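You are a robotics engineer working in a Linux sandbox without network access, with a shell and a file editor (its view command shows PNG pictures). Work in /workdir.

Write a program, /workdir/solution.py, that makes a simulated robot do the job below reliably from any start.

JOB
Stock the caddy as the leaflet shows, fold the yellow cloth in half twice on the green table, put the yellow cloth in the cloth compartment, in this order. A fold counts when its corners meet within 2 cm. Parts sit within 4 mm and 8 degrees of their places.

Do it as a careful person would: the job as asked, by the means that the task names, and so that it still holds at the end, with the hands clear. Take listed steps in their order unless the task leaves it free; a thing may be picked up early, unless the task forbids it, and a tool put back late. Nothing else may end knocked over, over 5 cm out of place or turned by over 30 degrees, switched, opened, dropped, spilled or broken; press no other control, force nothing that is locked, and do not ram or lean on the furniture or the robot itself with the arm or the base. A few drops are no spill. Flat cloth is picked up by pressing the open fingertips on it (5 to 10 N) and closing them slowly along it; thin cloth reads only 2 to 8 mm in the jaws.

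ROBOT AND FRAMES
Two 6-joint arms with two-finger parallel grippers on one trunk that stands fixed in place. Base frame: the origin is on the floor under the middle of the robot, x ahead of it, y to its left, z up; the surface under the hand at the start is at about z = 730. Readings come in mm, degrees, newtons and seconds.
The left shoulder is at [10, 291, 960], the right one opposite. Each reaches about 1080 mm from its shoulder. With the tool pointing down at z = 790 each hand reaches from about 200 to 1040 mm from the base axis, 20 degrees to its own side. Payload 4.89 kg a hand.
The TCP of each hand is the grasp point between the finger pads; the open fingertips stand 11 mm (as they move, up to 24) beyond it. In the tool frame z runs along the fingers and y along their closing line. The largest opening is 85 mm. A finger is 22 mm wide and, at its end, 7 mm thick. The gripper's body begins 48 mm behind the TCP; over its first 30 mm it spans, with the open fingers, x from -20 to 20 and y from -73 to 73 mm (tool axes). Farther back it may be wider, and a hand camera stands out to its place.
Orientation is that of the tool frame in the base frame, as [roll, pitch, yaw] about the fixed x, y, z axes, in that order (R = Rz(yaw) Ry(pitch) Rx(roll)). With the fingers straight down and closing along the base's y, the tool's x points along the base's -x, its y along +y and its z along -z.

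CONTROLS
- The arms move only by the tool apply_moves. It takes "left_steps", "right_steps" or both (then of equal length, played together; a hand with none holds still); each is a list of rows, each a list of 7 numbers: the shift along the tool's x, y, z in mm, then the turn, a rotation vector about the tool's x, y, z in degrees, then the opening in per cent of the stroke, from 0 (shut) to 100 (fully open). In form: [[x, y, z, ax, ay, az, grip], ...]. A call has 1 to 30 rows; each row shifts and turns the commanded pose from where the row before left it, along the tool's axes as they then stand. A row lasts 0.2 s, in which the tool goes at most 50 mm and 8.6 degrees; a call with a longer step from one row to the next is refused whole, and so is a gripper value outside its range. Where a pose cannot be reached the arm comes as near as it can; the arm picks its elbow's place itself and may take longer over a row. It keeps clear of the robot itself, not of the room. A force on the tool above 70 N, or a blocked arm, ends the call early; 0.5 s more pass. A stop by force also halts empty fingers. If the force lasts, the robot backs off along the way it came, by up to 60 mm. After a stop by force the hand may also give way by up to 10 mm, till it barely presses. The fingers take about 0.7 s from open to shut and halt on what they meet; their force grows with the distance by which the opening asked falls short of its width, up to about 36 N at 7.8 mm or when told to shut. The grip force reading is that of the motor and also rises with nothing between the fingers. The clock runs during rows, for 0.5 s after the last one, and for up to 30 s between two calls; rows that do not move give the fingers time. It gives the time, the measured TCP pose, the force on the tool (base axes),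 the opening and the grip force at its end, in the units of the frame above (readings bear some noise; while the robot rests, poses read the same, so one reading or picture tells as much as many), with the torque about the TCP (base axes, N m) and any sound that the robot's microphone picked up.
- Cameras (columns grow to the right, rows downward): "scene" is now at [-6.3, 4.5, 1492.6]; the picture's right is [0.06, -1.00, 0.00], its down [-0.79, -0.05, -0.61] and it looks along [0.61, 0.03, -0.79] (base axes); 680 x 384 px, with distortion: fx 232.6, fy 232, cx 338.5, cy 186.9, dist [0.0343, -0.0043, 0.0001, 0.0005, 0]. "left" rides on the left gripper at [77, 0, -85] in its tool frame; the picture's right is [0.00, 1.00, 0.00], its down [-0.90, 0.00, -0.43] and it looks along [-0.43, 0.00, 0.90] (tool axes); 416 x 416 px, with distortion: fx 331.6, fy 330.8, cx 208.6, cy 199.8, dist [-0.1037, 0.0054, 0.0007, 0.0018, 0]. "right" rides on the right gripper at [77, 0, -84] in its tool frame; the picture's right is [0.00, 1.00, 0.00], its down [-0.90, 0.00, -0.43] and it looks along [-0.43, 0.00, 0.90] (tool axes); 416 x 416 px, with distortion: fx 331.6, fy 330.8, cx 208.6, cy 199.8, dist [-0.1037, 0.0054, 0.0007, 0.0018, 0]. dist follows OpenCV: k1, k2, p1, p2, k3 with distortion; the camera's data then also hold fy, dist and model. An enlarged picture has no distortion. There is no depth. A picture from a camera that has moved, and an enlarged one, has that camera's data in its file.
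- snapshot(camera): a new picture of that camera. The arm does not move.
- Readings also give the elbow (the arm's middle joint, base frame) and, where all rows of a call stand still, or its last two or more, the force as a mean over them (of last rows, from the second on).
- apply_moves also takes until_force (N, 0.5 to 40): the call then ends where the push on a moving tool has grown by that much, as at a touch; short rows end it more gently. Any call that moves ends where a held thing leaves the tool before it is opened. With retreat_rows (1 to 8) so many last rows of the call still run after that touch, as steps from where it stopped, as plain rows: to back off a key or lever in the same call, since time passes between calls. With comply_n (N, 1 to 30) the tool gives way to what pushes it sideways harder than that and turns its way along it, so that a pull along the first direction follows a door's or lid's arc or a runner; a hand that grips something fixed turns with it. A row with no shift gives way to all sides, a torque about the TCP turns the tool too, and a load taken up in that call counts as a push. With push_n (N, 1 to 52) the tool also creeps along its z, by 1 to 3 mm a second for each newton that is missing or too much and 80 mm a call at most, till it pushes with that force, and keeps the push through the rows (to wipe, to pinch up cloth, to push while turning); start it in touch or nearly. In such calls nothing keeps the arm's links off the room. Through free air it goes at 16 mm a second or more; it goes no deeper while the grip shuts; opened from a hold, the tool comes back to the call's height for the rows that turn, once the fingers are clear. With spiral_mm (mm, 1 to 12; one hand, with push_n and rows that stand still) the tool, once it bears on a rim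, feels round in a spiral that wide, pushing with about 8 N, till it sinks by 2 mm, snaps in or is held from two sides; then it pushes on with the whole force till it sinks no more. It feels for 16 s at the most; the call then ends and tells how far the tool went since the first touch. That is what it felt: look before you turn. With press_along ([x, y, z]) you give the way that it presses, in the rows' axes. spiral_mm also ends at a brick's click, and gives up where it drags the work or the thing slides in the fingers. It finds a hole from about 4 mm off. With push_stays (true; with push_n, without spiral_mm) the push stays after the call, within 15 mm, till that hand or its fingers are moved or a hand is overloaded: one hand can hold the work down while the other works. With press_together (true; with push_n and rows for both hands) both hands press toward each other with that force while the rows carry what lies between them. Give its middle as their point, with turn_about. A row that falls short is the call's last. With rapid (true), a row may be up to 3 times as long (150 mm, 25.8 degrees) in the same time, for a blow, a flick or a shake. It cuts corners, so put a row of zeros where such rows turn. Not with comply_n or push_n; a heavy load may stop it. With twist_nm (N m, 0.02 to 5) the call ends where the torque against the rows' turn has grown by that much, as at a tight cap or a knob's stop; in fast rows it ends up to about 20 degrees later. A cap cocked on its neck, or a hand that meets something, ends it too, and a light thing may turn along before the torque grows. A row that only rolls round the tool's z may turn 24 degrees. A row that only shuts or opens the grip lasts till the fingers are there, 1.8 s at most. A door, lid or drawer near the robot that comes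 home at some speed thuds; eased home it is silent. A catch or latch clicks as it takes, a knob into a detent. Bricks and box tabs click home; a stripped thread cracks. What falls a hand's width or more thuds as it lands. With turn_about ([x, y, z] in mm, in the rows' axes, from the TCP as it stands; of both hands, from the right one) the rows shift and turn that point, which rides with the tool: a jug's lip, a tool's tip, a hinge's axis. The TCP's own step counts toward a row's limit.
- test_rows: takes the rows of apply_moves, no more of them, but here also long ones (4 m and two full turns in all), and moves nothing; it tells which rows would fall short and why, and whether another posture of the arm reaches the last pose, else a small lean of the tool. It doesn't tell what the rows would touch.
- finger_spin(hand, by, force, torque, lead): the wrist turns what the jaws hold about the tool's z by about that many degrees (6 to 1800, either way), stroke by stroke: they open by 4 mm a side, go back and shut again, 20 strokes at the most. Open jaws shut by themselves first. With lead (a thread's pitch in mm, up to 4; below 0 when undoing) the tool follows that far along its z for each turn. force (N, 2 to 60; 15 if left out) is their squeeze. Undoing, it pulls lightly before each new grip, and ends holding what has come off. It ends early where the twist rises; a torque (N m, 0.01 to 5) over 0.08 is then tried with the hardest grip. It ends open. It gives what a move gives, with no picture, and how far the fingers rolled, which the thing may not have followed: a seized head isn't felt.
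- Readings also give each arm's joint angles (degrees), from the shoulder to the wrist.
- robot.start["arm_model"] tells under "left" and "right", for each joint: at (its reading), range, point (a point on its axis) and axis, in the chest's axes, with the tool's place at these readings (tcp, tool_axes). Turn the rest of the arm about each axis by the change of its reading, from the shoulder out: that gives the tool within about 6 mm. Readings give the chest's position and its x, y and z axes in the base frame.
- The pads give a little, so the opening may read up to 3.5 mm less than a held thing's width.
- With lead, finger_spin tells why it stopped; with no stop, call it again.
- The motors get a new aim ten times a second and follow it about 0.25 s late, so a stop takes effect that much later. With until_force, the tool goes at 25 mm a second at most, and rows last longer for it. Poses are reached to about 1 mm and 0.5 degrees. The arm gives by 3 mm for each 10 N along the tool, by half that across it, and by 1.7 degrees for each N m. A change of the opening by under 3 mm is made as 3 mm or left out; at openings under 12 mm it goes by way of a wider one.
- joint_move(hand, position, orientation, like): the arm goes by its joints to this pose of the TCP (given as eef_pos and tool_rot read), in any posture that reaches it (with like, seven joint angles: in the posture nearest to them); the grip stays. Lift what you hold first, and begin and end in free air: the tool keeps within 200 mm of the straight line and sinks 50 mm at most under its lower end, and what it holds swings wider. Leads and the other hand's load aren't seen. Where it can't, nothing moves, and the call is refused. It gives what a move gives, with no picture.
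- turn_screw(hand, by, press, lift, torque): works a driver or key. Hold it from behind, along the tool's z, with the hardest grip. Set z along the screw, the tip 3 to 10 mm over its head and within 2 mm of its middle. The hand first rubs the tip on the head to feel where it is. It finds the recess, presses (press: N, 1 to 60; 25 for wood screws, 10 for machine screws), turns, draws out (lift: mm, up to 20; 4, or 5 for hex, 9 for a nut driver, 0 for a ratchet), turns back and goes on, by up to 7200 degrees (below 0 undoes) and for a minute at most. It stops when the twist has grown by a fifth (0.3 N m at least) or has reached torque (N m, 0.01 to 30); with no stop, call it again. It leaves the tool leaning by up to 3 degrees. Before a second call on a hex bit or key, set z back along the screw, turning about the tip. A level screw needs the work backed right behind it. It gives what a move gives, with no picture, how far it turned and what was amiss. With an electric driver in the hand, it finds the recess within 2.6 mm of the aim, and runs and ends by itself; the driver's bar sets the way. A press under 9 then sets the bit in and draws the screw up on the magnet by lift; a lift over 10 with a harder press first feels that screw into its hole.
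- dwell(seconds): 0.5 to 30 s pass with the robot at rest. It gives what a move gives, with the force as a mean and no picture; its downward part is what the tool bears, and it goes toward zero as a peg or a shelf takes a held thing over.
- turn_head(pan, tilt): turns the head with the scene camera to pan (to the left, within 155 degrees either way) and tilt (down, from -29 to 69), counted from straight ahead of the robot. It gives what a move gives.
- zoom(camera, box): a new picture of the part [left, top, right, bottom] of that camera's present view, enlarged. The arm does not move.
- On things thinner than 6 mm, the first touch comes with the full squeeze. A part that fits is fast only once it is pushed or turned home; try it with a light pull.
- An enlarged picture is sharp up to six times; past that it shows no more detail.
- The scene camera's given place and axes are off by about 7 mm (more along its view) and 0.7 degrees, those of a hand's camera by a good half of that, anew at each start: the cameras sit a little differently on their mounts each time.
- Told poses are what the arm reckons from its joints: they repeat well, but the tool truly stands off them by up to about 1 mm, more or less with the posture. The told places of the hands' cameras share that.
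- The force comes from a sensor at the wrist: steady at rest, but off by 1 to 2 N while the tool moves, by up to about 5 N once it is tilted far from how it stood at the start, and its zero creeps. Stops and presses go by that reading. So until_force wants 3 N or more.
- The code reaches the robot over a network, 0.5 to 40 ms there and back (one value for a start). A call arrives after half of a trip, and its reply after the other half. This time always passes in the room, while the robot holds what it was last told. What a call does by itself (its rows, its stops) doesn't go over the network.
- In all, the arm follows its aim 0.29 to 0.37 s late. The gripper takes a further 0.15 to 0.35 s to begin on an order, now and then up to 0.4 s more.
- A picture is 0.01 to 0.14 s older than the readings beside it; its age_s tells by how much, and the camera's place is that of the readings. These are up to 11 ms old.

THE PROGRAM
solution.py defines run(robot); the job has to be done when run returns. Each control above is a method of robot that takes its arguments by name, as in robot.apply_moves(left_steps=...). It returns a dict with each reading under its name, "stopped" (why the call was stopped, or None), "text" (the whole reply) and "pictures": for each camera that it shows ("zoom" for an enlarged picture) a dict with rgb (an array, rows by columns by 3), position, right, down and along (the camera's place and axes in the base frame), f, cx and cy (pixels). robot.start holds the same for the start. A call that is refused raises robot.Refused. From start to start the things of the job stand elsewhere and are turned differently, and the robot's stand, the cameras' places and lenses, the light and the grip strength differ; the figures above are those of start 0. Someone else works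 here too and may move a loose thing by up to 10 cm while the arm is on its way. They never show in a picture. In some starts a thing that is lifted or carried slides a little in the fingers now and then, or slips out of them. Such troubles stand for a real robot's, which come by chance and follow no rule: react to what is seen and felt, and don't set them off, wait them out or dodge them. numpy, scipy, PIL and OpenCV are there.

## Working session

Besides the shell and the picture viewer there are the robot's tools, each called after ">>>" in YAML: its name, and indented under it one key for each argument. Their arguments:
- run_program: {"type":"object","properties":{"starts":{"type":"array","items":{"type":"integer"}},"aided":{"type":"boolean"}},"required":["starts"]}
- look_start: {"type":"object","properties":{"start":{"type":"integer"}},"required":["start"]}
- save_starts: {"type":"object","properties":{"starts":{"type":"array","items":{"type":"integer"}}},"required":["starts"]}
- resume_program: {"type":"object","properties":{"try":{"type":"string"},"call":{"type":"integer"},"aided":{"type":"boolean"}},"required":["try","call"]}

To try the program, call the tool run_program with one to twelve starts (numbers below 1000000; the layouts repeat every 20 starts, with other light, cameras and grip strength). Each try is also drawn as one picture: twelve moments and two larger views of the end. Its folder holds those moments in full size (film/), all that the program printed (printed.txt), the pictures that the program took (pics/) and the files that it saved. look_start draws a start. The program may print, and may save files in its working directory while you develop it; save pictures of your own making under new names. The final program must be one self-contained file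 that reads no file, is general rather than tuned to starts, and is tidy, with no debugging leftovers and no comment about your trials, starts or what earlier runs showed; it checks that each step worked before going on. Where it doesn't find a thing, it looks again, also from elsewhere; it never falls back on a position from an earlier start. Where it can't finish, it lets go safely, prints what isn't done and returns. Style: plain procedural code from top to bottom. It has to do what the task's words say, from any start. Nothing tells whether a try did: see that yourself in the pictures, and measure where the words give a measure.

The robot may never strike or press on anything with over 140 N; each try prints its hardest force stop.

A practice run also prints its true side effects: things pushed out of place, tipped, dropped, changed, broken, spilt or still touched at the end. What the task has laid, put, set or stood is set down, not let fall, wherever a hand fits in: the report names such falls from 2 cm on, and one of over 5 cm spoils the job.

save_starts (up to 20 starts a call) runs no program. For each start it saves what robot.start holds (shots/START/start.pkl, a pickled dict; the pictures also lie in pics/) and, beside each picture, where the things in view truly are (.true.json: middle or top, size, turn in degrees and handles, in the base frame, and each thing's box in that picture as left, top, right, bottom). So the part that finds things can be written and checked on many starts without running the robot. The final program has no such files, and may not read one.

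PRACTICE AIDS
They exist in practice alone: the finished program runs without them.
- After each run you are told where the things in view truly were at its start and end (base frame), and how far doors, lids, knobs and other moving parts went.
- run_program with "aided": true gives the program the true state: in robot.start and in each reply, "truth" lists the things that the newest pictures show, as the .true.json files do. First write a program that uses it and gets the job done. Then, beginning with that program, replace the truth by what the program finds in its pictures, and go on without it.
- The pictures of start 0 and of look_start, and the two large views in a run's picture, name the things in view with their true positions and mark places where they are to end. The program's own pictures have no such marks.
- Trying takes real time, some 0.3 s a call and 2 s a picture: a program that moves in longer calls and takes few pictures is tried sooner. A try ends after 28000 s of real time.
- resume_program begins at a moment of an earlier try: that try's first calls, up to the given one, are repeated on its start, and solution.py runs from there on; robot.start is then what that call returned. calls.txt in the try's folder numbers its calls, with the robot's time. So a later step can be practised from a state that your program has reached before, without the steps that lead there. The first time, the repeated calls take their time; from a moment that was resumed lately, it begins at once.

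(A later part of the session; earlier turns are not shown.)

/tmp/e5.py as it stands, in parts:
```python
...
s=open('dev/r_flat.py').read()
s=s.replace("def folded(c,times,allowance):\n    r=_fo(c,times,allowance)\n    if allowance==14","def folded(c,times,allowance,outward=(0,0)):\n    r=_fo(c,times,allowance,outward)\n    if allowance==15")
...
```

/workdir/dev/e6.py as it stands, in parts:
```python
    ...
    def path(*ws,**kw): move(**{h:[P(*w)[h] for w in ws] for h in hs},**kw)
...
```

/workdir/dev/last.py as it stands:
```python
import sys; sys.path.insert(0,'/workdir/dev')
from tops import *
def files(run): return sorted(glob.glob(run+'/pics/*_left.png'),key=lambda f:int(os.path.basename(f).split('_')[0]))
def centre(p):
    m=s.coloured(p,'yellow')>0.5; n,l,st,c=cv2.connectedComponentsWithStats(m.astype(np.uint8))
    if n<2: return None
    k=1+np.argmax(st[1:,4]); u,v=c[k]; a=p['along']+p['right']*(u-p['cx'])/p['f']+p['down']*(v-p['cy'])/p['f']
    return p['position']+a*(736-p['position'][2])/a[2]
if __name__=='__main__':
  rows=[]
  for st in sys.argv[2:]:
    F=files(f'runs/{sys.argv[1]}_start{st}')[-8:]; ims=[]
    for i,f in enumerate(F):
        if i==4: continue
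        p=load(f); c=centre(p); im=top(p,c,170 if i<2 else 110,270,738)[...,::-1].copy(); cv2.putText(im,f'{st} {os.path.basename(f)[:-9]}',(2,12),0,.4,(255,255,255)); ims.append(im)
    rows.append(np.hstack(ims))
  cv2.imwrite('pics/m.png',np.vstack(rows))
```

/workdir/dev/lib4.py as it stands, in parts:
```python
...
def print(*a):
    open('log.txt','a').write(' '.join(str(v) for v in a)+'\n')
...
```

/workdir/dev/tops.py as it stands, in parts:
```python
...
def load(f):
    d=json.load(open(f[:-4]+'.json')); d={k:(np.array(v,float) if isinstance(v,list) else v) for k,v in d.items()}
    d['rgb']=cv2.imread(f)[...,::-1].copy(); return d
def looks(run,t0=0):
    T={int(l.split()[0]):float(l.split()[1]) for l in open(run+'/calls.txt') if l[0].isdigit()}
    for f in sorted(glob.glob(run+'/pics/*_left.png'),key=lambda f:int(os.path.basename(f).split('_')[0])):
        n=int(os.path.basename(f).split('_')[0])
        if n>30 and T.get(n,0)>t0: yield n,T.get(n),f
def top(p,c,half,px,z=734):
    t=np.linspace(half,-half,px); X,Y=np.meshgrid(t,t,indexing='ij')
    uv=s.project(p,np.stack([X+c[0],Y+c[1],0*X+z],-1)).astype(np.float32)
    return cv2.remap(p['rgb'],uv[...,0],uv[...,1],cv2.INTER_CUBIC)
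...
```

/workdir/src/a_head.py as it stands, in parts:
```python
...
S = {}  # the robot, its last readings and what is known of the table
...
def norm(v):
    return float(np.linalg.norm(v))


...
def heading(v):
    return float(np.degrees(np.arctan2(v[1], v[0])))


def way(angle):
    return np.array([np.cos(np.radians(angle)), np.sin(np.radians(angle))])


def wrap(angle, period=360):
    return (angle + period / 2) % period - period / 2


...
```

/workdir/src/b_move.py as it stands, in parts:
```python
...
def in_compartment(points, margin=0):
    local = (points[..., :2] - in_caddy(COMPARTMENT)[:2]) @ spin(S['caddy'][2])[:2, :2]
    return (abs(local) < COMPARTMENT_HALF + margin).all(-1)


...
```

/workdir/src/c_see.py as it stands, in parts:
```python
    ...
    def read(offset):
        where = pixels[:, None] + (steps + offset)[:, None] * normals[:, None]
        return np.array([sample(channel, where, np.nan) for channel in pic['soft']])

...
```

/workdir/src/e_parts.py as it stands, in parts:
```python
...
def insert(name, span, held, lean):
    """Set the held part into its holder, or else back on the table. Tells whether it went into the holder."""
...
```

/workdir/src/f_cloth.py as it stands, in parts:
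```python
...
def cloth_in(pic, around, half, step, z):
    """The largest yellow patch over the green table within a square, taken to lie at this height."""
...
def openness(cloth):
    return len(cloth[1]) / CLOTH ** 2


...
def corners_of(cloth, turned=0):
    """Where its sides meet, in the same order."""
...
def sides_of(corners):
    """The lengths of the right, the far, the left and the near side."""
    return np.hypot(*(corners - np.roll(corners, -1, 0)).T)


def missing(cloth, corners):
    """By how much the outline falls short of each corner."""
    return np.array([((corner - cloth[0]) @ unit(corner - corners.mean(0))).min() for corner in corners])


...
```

View /workdir/pics/m.png

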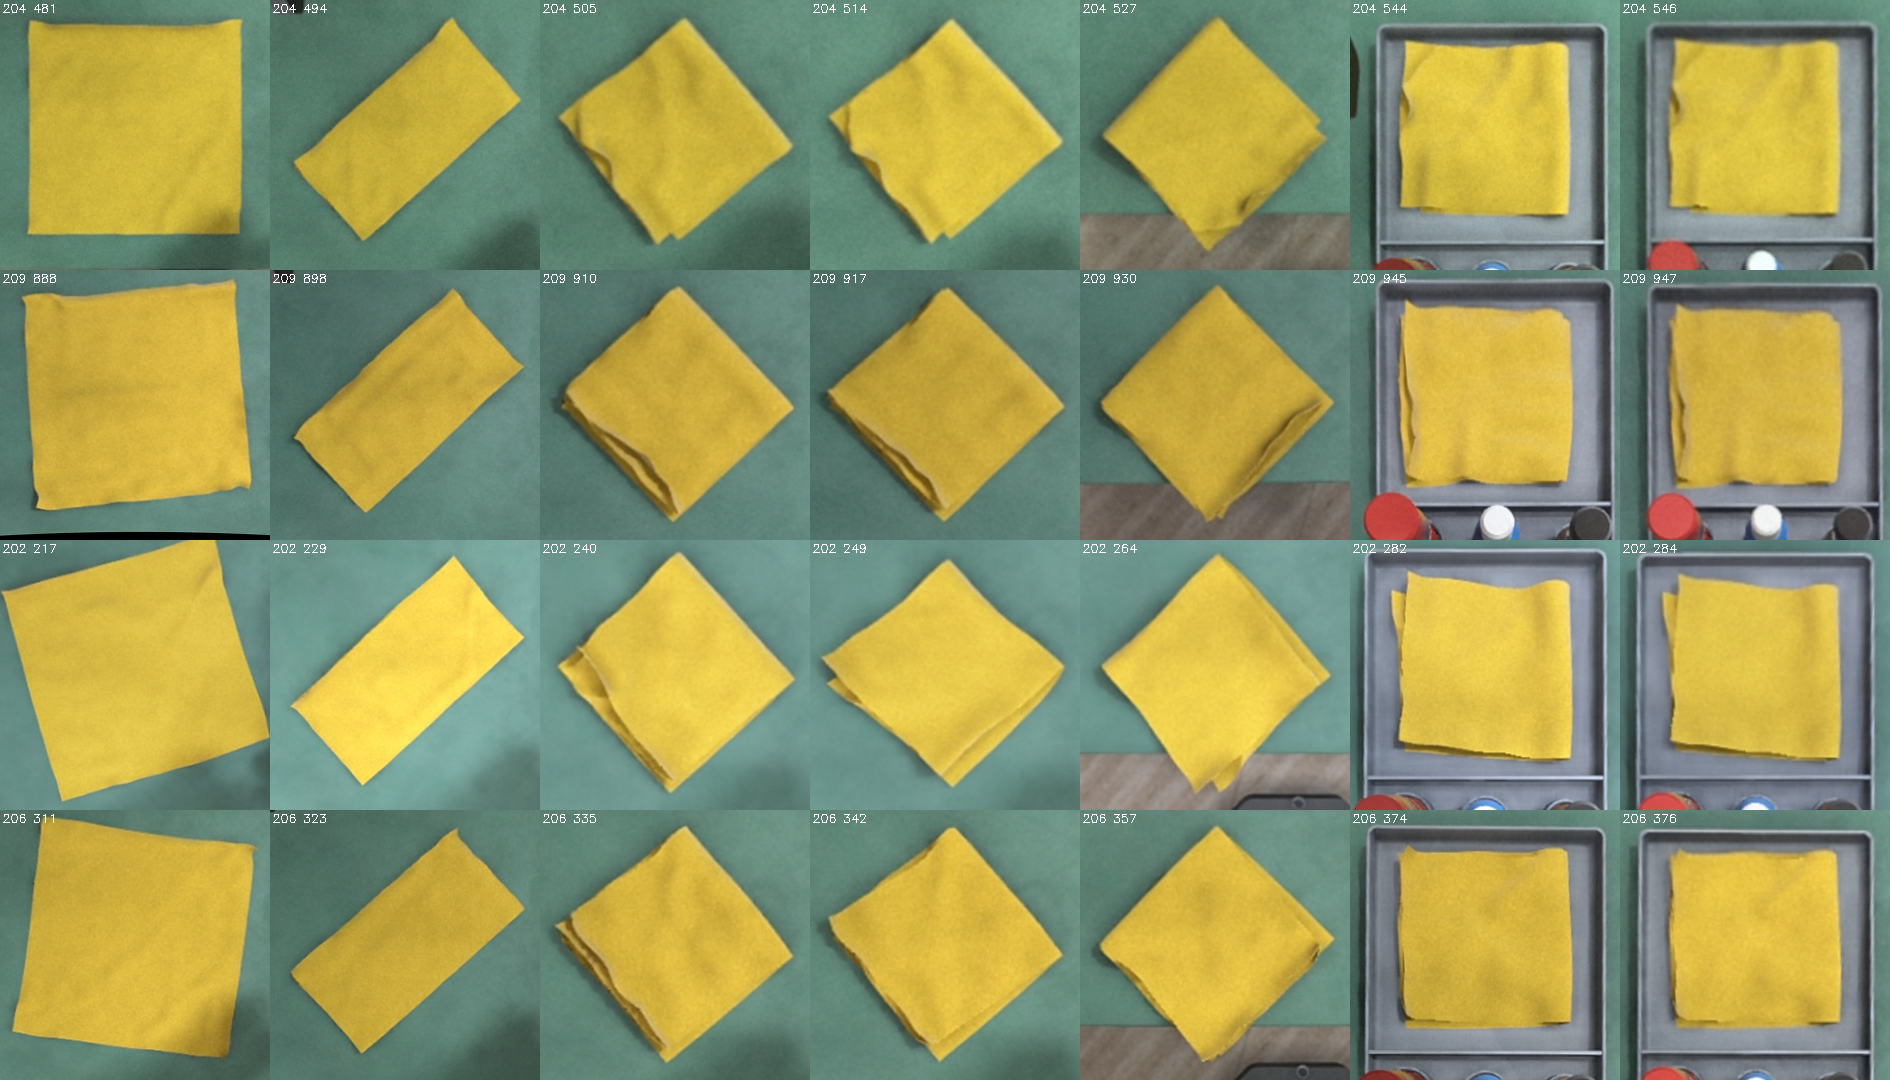

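```bash
cd /workdir; cat seam2.py | head -60; cat dev/chooks.py | head -50; ls runs/069_start*/looks.pkl runs/07[0-4]*/looks.pkl | wc -l
```

```text
import sys,pickle,glob,re,numpy as np,cv2
G={}; exec(open('solution.py').read().split('# ======== ')[0],G)
rows=[];ims=[]
for d in sorted(sum((glob.glob(f'runs/{r}_start*') for r in sys.argv[1:]),[])):
    try: L=pickle.load(open(d+'/looks.pkl','rb'))
    except Exception: continue
    for k,(who,out,O,table,caddy,n) in enumerate(L,1):
        if O is None: continue
        G['S']['caddy']=caddy
        g=max(np.linalg.norm(a-b) for a in O for b in O)
        if g>60 or not G['in_compartment'](out.mean(0)): continue
        im=cv2.imread(glob.glob(d+f'/top{k:02d}_*.png')[0]); 
        # centre of crop
        f=np.zeros((1500,1500),np.uint8); cv2.fillPoly(f,[(out+[0,700]).round().astype(np.int32)],1); yy,xx=np.nonzero(f); m=np.array([xx.mean(),yy.mean()-700]).round()
        px=np.c_[230-(out[:,1]-m[1]),230-(out[:,0]-m[0])].round().astype(np.int32)
        fill=cv2.fillPoly(np.zeros((461,461),np.uint8),[px],1)
        R=im[...,2].astype(np.float32); mark=((im[...,0]>200)&(im[...,2]<60))|((im[...,2]>240)&(im[...,1]<30))
        R=cv2.inpaint(im[...,2],cv2.dilate(mark.astype(np.uint8),np.ones((2,2))),2,cv2.INPAINT_TELEA).astype(np.float32)
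        sh=np.log(cv2.GaussianBlur(R,(0,0),0.8)+5); gr=cv2.morphologyEx(sh,cv2.MORPH_GRADIENT,np.ones((3,3)))
        D=cv2.distanceTransform(fill,cv2.DIST_L2,5); c=px[np.argmin(px.sum(1))]; Y,X=np.mgrid[:461,:461]; r=np.hypot(X-c[0],Y-c[1])
        v=[np.sort(D*(gr>t)*(r<rr),axis=None)[-6] for t in (.1,.06) for rr in (45,70,300)]
        rows.append((g,d[5:],k,v)); crop=cv2.resize(im[140:320,140:320],None,fx=1.5,fy=1.5); cv2.putText(crop,f'{d.split("start")[1]} g{g:.0f}',(3,266),0,0.6,(255,255,255),2); ims.append((g,crop))
for g,d,k,v in sorted(rows,key=lambda r:r[0]): print(f'{g:4.0f}',d,k,np.round(v))
ims=[i for g,i in sorted(ims,key=lambda t:t[0])]; n=7
while len(ims)%n: ims.append(ims[0]*0)
cv2.imwrite('pics/m.png',np.vstack([np.hstack(ims[i:i+n]) for i in range(0,len(ims),n)]))

# ======== cloth hooks
_ci=cloth_in; _K=[0]; _TAG=['']
def _corners():
    t=_T.get('yellow cloth'); return np.array(t['own_corners']) if t else None
def _gaps():
    O=_corners(); return [int(round(norm(O[i]-O[j]))) for i,j in((0,1),(1,2),(2,3),(3,0),(0,2),(1,3))] if O is not None else None
def cloth_in(pic,around,half,step,z):
    c=_ci(pic,around,half,step,z)
    if step==1 and c:
        _K[0]+=1; m=c[1].mean(0).round(); pts=flat(m,TABLE+z)+grid(230,1).reshape(461,461,3)[::-1,::-1]
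        u=project(pic,pts).astype(np.float32); im=np.ascontiguousarray(cv2.remap(pic['rgb'],u[...,0],u[...,1],cv2.INTER_LINEAR)[...,::-1])
        px=lambda q:(int(230-(q[1]-m[1])),int(230-(q[0]-m[0])))
        for q in tips(c): cv2.circle(im,px(q),3,(0,0,255),1)
        O=_corners()
        for i,q in enumerate(O if O is not None else []): cv2.putText(im,str(i),(px(q)[0]-4,px(q)[1]+4),0,0.5,(255,0,0),1)
        who=(_sys._getframe(2).f_back or _sys._getframe(2)).f_code.co_name[:7].strip('<>')
        cv2.imwrite(f'top{_K[0]:02d}_{who}.png',im)
        C=corners_of(c,-48 if abs(openness(c)-.5)<.06 and S.get('flat') else 0)
        log('LOOK',_K[0],who,'t',S['reply']['time'],'open',openness(c),'sides',sides_of(C),'miss',missing(c,C),'gaps',_gaps(),*(['faults',faults(c),'skew',skew(c)] if openness(c)>.75 else []))
        _PICS.append((who,c[0].astype(np.float32),O,S['table'],S['caddy'],_N[0])); _pk.dump(_PICS,open('looks.pkl','wb'))
    return c
_pinch=pinch
def pinch(grips,*a,**k):
    r=_pinch(grips,*a,**k); log('PINCH',_sys._getframe(1).f_code.co_name,r,*[(h[0],g[0],width(h),round(S['reply'][h+'_grasp_force'])) for h,g in grips.items()]); return r
def _stocked():
    for n in PARTS: S['parts'][n]=holder_pose(n); S['stocked'].append(n)
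def _rel(): 
    O=_corners(); return (O-O.mean(0)).round().astype(int).tolist()
60
```

```bash
cd /workdir; cat > dev/all2.py <<'E'
import sys; sys.path.insert(0,'/workdir/dev')
from last import *
s.S['table']=(200,-900,900)
ims=[]
for st in sys.argv[2:]:
    for f in files(f'runs/{sys.argv[1]}_start{st}'):
        n=int(os.path.basename(f).split('_')[0])
        if n<150: continue
        p=load(f); c=centre(p)
        if c is None or p['position'][2]<1120: continue
        inc=c[1]<s.np.array([-140,-90,-90,-90,-140,-40,-90,-140,-190,-140,-190,-40])[int(st)-200]+40
        cl=s.cloth_in(p,c[:2],200,1,14 if inc else 8)
        if not cl or not .22<s.openness(cl)<.31: continue
        C=s.corners_of(cl,-48); sd=s.sides_of(C)
        if sd.min()<115 or sd.max()>165: continue
        if abs(s.wrap(s.heading(C[1]-C[0])-45,90))<1.5 and not inc and 0: continue
        out=s.way(45) if inc else s.way(87)
        seam=np.sort(cl[2]*((cl[1]-cl[1].mean(0))@out>-20))[-6]
        im=top(p,c,105,170,740)[...,::-1].copy()
        for i,t in enumerate((f'{st} {n}',' '.join(f'{x:.0f}' for x in sd),f'm{s.missing(cl,C).max():.0f} s{seam:.0f} o{s.openness(cl):.3f}')): cv2.putText(im,t,(2,(12,153,166)[i]),0,.42,(255,255,255))
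        ims.append(im)
while len(ims)%11: ims.append(ims[0]*0)
cv2.imwrite('pics/m.png',np.vstack([np.hstack(ims[i:i+11]) for i in range(0,len(ims),11)]))
E
python3 dev/all2.py 076 200 201 202 203 204 205 206 207 208 209 210 211
```

```text
(no output)
```

View /workdir/pics/m.png

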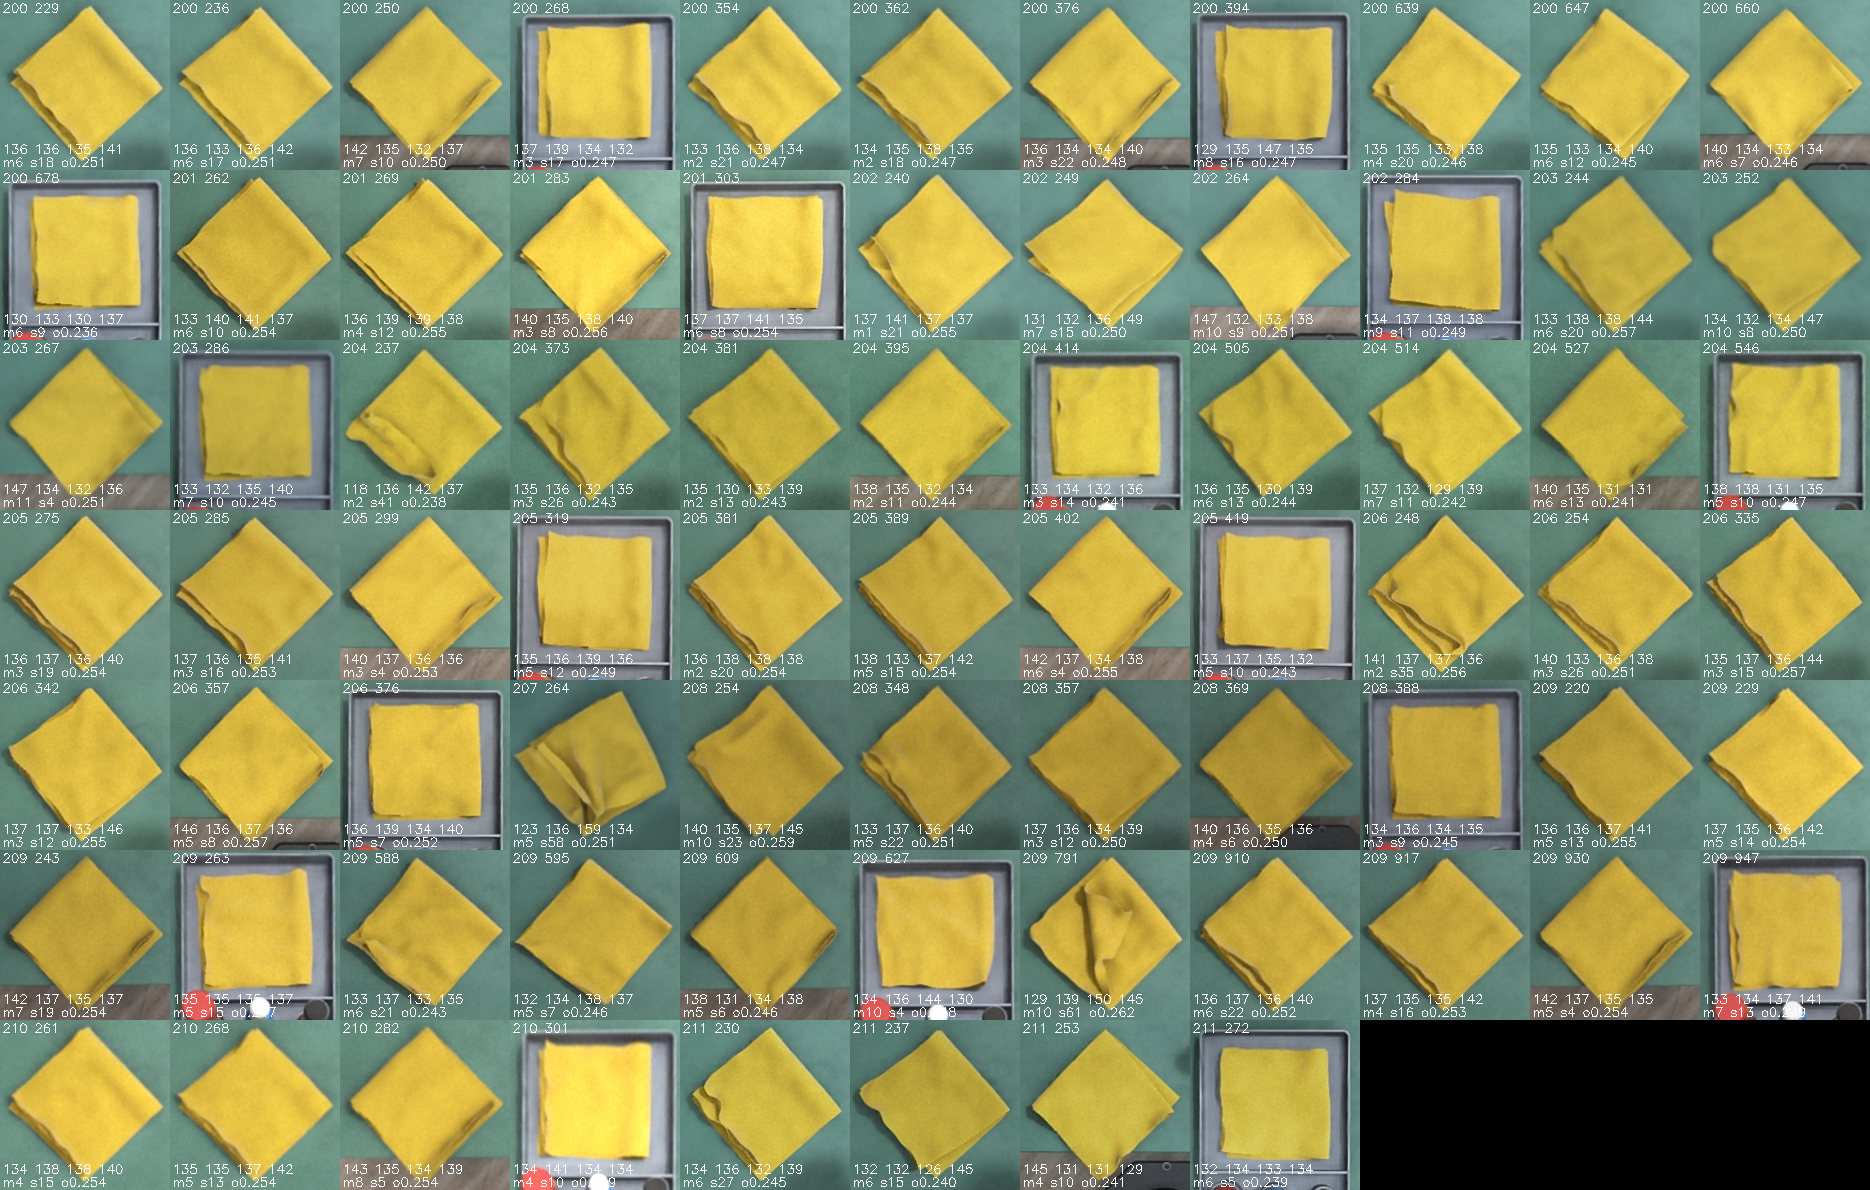

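```bash
cd /workdir; cat > dev/ds.py <<'E'
import sys,pickle; sys.path.insert(0,'/workdir/dev')
from last import *
D=[]
for d in sorted(glob.glob('runs/06[0-9]_start*')+glob.glob('runs/07[0-4]_start*')):
    try: L=pickle.load(open(d+'/looks.pkl','rb'))
    except Exception: continue
    for k,e in enumerate(L):
        if len(e)!=6: continue
        who,out,O,table,caddy,n=e
        if O is None: continue
        g=max(np.linalg.norm(a-b) for a in O for b in O); s.S['caddy']=caddy
        f=f'{d}/pics/{n:03d}_left.png'
        if g>60 or not os.path.exists(f): continue
        kind='comp' if s.in_compartment(out.mean(0)) else 'edge' if out[:,0].min()<table[0]-10 else 'table'
        D.append(dict(f=f,kind=kind,g=g,O=O,c=out.mean(0),name=d[6:8]+'/'+d.split('start')[1],n=n))
C={200:[[737,-71,741],[733,-74,741],[740,-77,742],[742,-77,744]],201:[[792,-24,745],[791,-18,747],[792,-23,739],[790,-34,739]],202:[[737,-33,737],[738,-34,738],[731,-16,743],[743,-30,748]],203:[[791,-21,743],[784,-31,749],[788,-21,737],[786,-20,741]],204:[[799,-69,744],[794,-82,738],[789,-81,737],[769,-91,740]],205:[[834,31,737],[835,33,742],[839,29,744],[841,22,749]],206:[[735,-21,737],[741,-30,753],[740,-21,746],[736,-20,738]],208:[[687,-123,737],[686,-120,737],[690,-124,746],[692,-126,745]],209:[[892,-70,751],[889,-64,740],[885,-63,743],[864,-87,736]],210:[[848,-125,749],[844,-120,737],[842,-114,740],[845,-121,741]],211:[[673,23,737],[686,24,746],[687,25,741],[677,25,740]]}
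for st,O in C.items():
    O=np.array(O,float); f=files(f'runs/076_start{st}')[-1]
    D.append(dict(f=f,kind='comp',g=max(np.linalg.norm(a-b) for a in O for b in O),O=O,c=O.mean(0)[:2]-62,name=f'76/{st}',n=int(os.path.basename(f).split('_')[0])))
for st,n in ((200,268),(200,394),(204,414),(205,319),(209,263),(209,627)):
    f=f'runs/076_start{st}/pics/{n}_left.png'; D.append(dict(f=f,kind='comp',g=99,O=None,c=centre(load(f))[:2],name=f'76/{st}',n=n))
pickle.dump(D,open('dev/ds.pkl','wb'))
from collections import Counter; print(Counter(d['kind'] for d in D))
ims=[]
for d in sorted((d for d in D if d['kind']=='comp'),key=lambda d:d['g']):
    F=files(os.path.dirname(os.path.dirname(d['f']))); f=F[F.index(d['f'])-1]
    p=load(f); im=top(p,d['c']+38,52,208,744)[...,::-1].copy(); cv2.putText(im,f"{d['name']} g{d['g']:.0f}",(2,202),0,.5,(255,0,0))
    for q in (d['O'] if d['O'] is not None else []):
        v=(d['c']+38+52-q[:2])*2; cv2.circle(im,(int(v[1]),int(v[0])),1,(0,0,255),-1)
    ims.append(im)
while len(ims)%9: ims.append(ims[0]*0)
cv2.imwrite('pics/m.png',np.vstack([np.hstack(ims[i:i+9]) for i in range(0,len(ims),9)]))
E
python3 dev/ds.py
```

```text
Counter({'table': 19, 'comp': 19, 'edge': 3})
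```

View /workdir/pics/m.png

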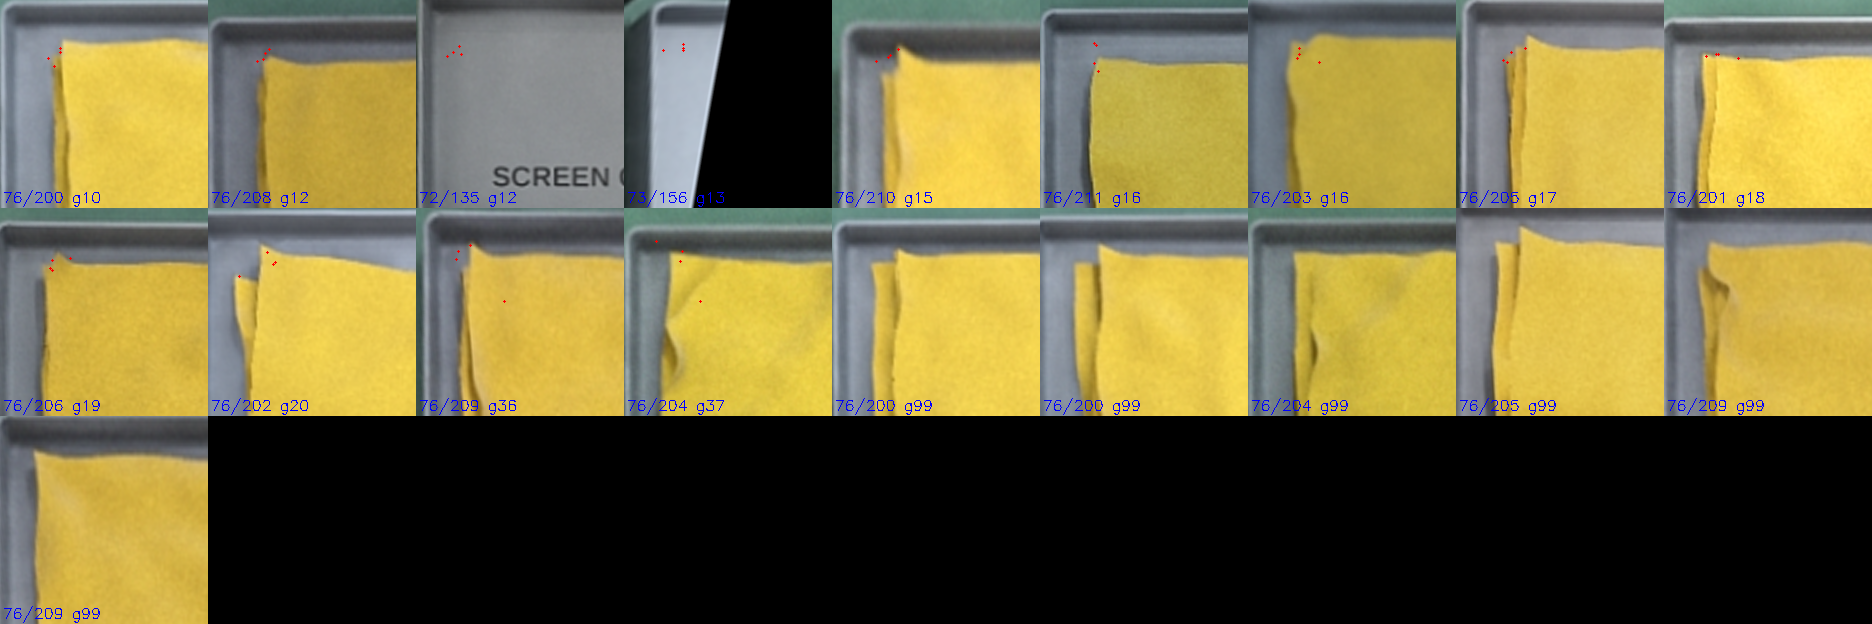

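```bash
cd /workdir; python3 - <<'E'
p='dev/ds.py'; s=open(p).read()
s=s.replace("    for k,e in enumerate(L):","""    N=[int(l.split()[0]) for l in open(d+'/calls.txt') if 'snapshot' in l]
    P=sorted([f for f in glob.glob(d+'/pics/*.png') if 'zoom' not in f and '/000_' not in f],key=lambda f:int(os.path.basename(f).split('_')[0]))
    if len(N)!=len(P): print('mismatch',d,len(N),len(P)); continue
    M=dict(zip(N,P))
    for k,e in enumerate(L):""").replace("f=f'{d}/pics/{n:03d}_left.png'","f=M.get(n,'x')").replace("'runs/06[0-9]_start*'","'runs/06[4-9]_start*'")
open(p,'w').write(s)
E
python3 dev/ds.py | tail -12
```

```text
mismatch runs/064_start5 28 12
Counter({'table': 119, 'comp': 47, 'edge': 34})
```

View /workdir/pics/m.png

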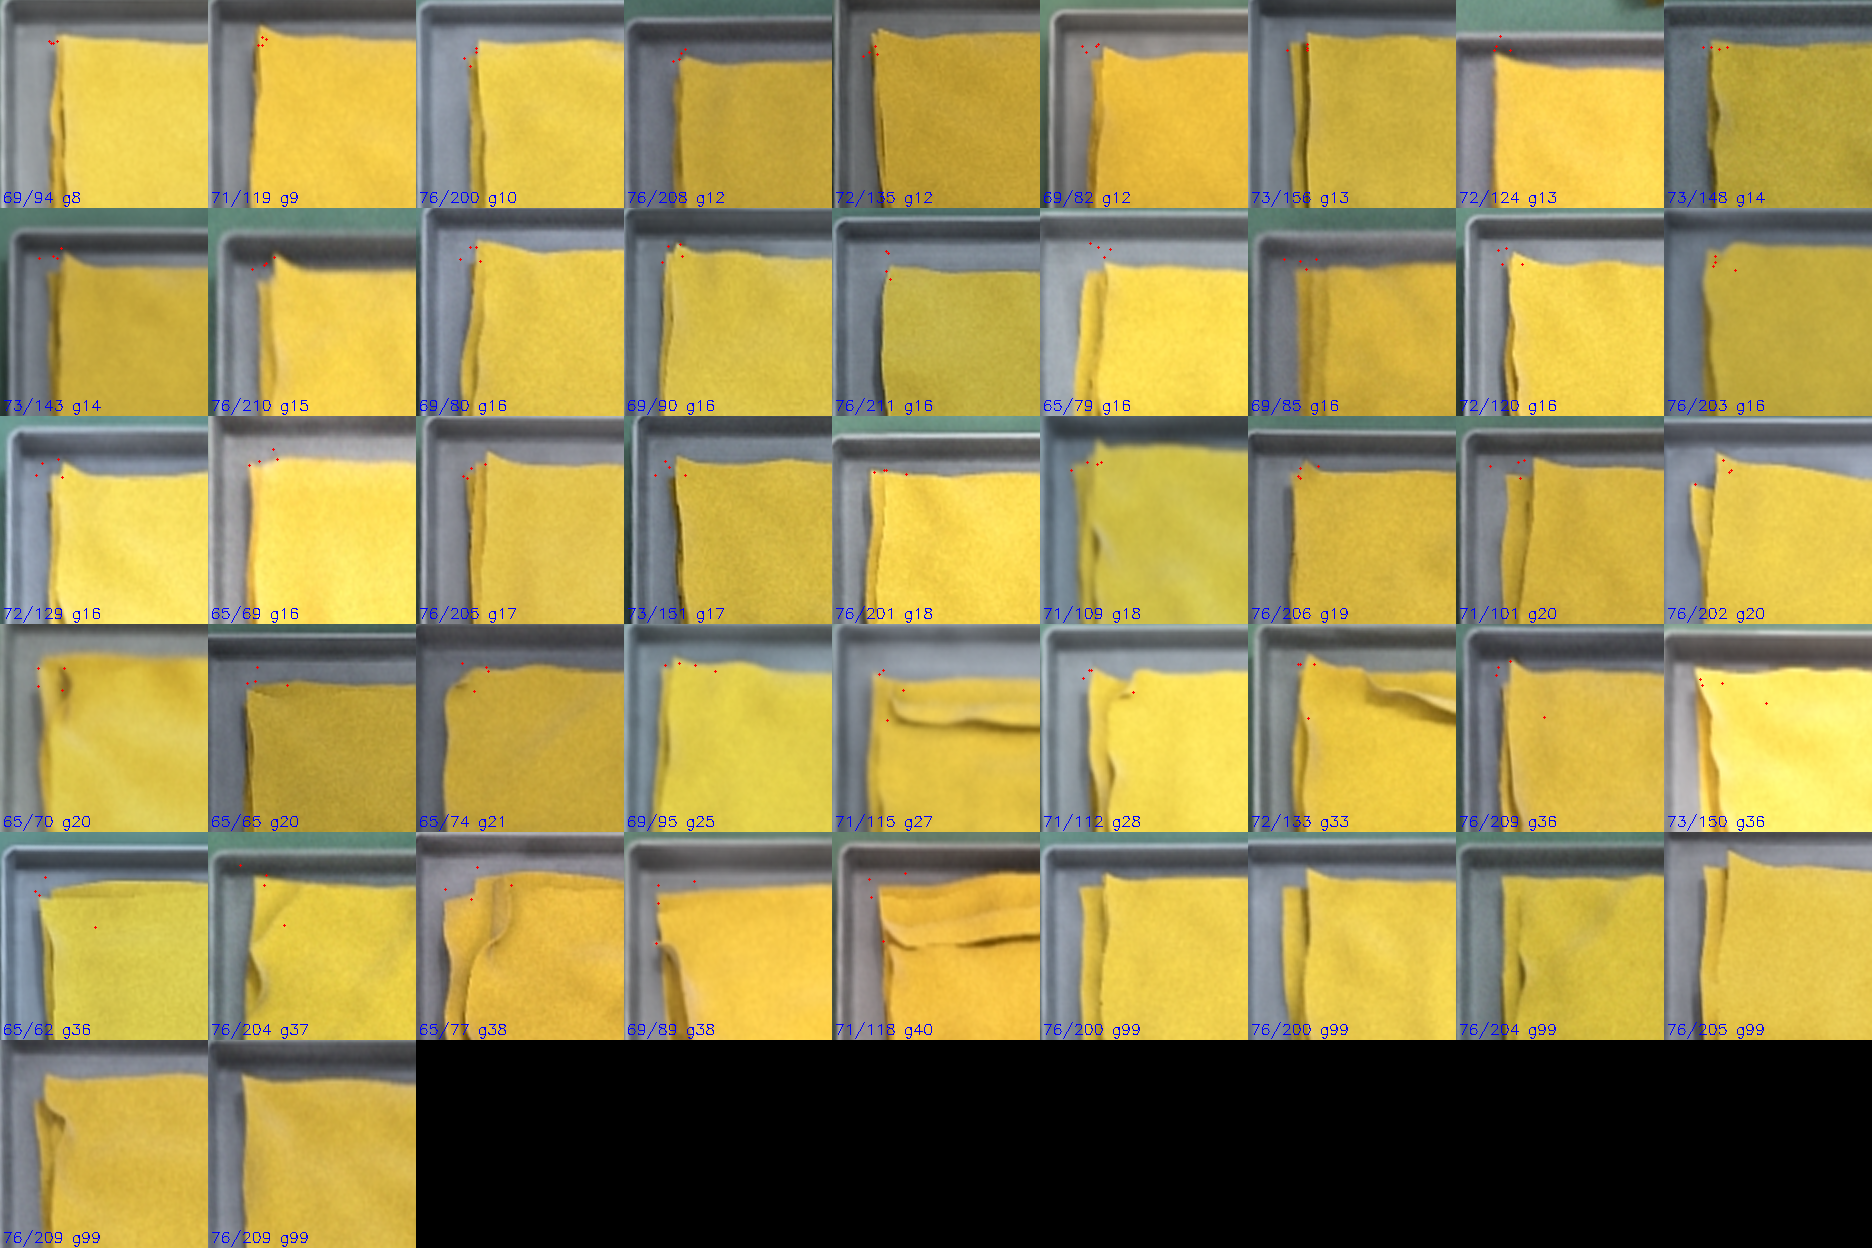

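```bash
cd /workdir; python3 - <<'E'
import pickle,numpy as np
D=pickle.load(open('dev/ds.pkl','rb'))
from collections import defaultdict
G=defaultdict(list)
for d in D:
    if d['O'] is not None: G[d['name']].append(d)
for name,L in G.items():
    if not any(d['g']>22 for d in L if d['kind']!='table'): continue
    print(name)
    for d in L:
        O=d['O']; m=np.median(O,axis=0); k=np.argmax(np.linalg.norm(O-m,axis=1))
        print('   ',d['n'],d['kind'],'g%.0f'%d['g'],'stray',k,(O[k]-m)[:2].round(),'z',(O[:,2]-730).round().astype(int))
E
```

```text
65/62
    199 table g14 stray 3 [-3. -2.] z [10  7 14 20]
    208 table g13 stray 0 [6. 4.] z [ 5  3 13 12]
    222 edge g30 stray 1 [12.  2.] z [ -3 -20   8   7]
    239 comp g36 stray 1 [-17. -26.] z [10  6 17 16]
65/65
    180 table g15 stray 2 [-2. -2.] z [ 7  1 15  5]
    188 table g17 stray 2 [-4.  1.] z [ 6  1 14  5]
    201 edge g25 stray 2 [ 0. -3.] z [ -2 -11  12  -2]
    218 comp g20 stray 1 [ -2. -16.] z [11  6 18  9]
65/74
    197 table g33 stray 3 [-10. -17.] z [11  2  1 23]
    205 table g25 stray 3 [-10.   4.] z [ 1  1  1 20]
    218 edge g24 stray 3 [-3. -9.] z [-1  0 -1 18]
    236 comp g21 stray 3 [-11.   3.] z [ 7  7  7 21]
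65/77
    181 table g24 stray 2 [ 6. -6.] z [ 1  1 16  2]
    189 table g22 stray 0 [15.  3.] z [ 1  1 12  2]
    201 edge g26 stray 2 [2. 8.] z [-10  -6  13  -4]
    219 comp g38 stray 2 [  1. -18.] z [ 7  7 25  9]
65/79
    223 table g22 stray 1 [  6. -11.] z [ 1 15  9  1]
    231 table g14 stray 1 [ 4. -4.] z [ 1 12  7  1]
    244 edge g23 stray 1 [3. 4.] z [-10  12   7  -7]
    261 comp g16 stray 1 [-0. -4.] z [ 7 19 16  7]
69/88
    234 table g22 stray 2 [ 1. -4.] z [ 4  1 23 18]
    242 table g17 stray 2 [ 0. -1.] z [ 3  1 18 12]
    255 edge g26 stray 1 [ 4. -0.] z [ -3 -10  16  11]
    269 edge g28 stray 1 [10. -1.] z [ -5 -10  17  10]
69/89
    185 table g28 stray 2 [-14. -10.] z [ 7  1 18  8]
    193 table g28 stray 2 [-13. -10.] z [ 6  1 18  7]
    206 edge g30 stray 2 [12. -9.] z [ 3 -3 18  5]
    224 comp g38 stray 2 [-24.   1.] z [13  7 18 13]
69/95
    230 table g20 stray 0 [ 5. -6.] z [23 16  6  5]
    239 table g19 stray 1 [-11.   6.] z [16  8  3  3]
    252 edge g19 stray 1 [ -6. -10.] z [17  9  4  3]
    269 comp g25 stray 3 [ -3. -14.] z [16 12  7  8]
71/101
    97 table g27 stray 0 [10. -7.] z [20  8  8  1]
    106 table g21 stray 0 [ 8. -2.] z [15  5  6  1]
    119 edge g22 stray 0 [2. 8.] z [15  4  4 -4]
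    136 comp g20 stray 2 [-1. 14.] z [20 10 10  7]
71/112
    171 table g29 stray 3 [ 10. -10.] z [21  9  1 25]
    179 table g23 stray 3 [10. -4.] z [17  7  1 20]
    191 edge g25 stray 2 [ 0. -2.] z [16  6 -4 18]
    209 comp g28 stray 3 [ -9. -22.] z [23 14  7 21]
71/115
    201 table g35 stray 2 [ -8. -16.] z [ 5  1 19 17]
    208 table g33 stray 1 [-20. -15.] z [ 4  1 23 13]
    222 edge g32 stray 1 [ 14. -20.] z [ 3  0 23 13]
    238 comp g27 stray 1 [-19.  -1.] z [11  7 27 21]
71/118
    170 table g41 stray 0 [-14. -25.] z [21  5 10 20]
    178 table g34 stray 0 [-10. -14.] z [22  1  5 11]
    191 edge g36 stray 0 [ 14. -10.] z [22 -2  5 12]
    209 comp g40 stray 0 [-26.  -3.] z [26  7 12 18]
72/133
    172 table g29 stray 1 [-16. -10.] z [20  1  5  8]
    182 table g33 stray 1 [-16. -22.] z [17  1  1  2]
    197 edge g34 stray 1 [ 20. -16.] z [18  0  2  3]
    215 comp g33 stray 1 [-27.  -2.] z [25  7 10 11]
73/150
    143 table g26 stray 1 [ -2. -16.] z [18  1  8 12]
    153 table g27 stray 1 [  4. -17.] z [13  1  2  9]
    166 edge g33 stray 1 [22.  4.] z [11 -8 -3  5]
    184 comp g36 stray 1 [-10. -27.] z [21  7 13 16]
76/204
    546 comp g37 stray 3 [-22. -10.] z [14  8  7 10]
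76/209
    947 comp g36 stray 3 [-23. -20.] z [21 10 13  6]
```

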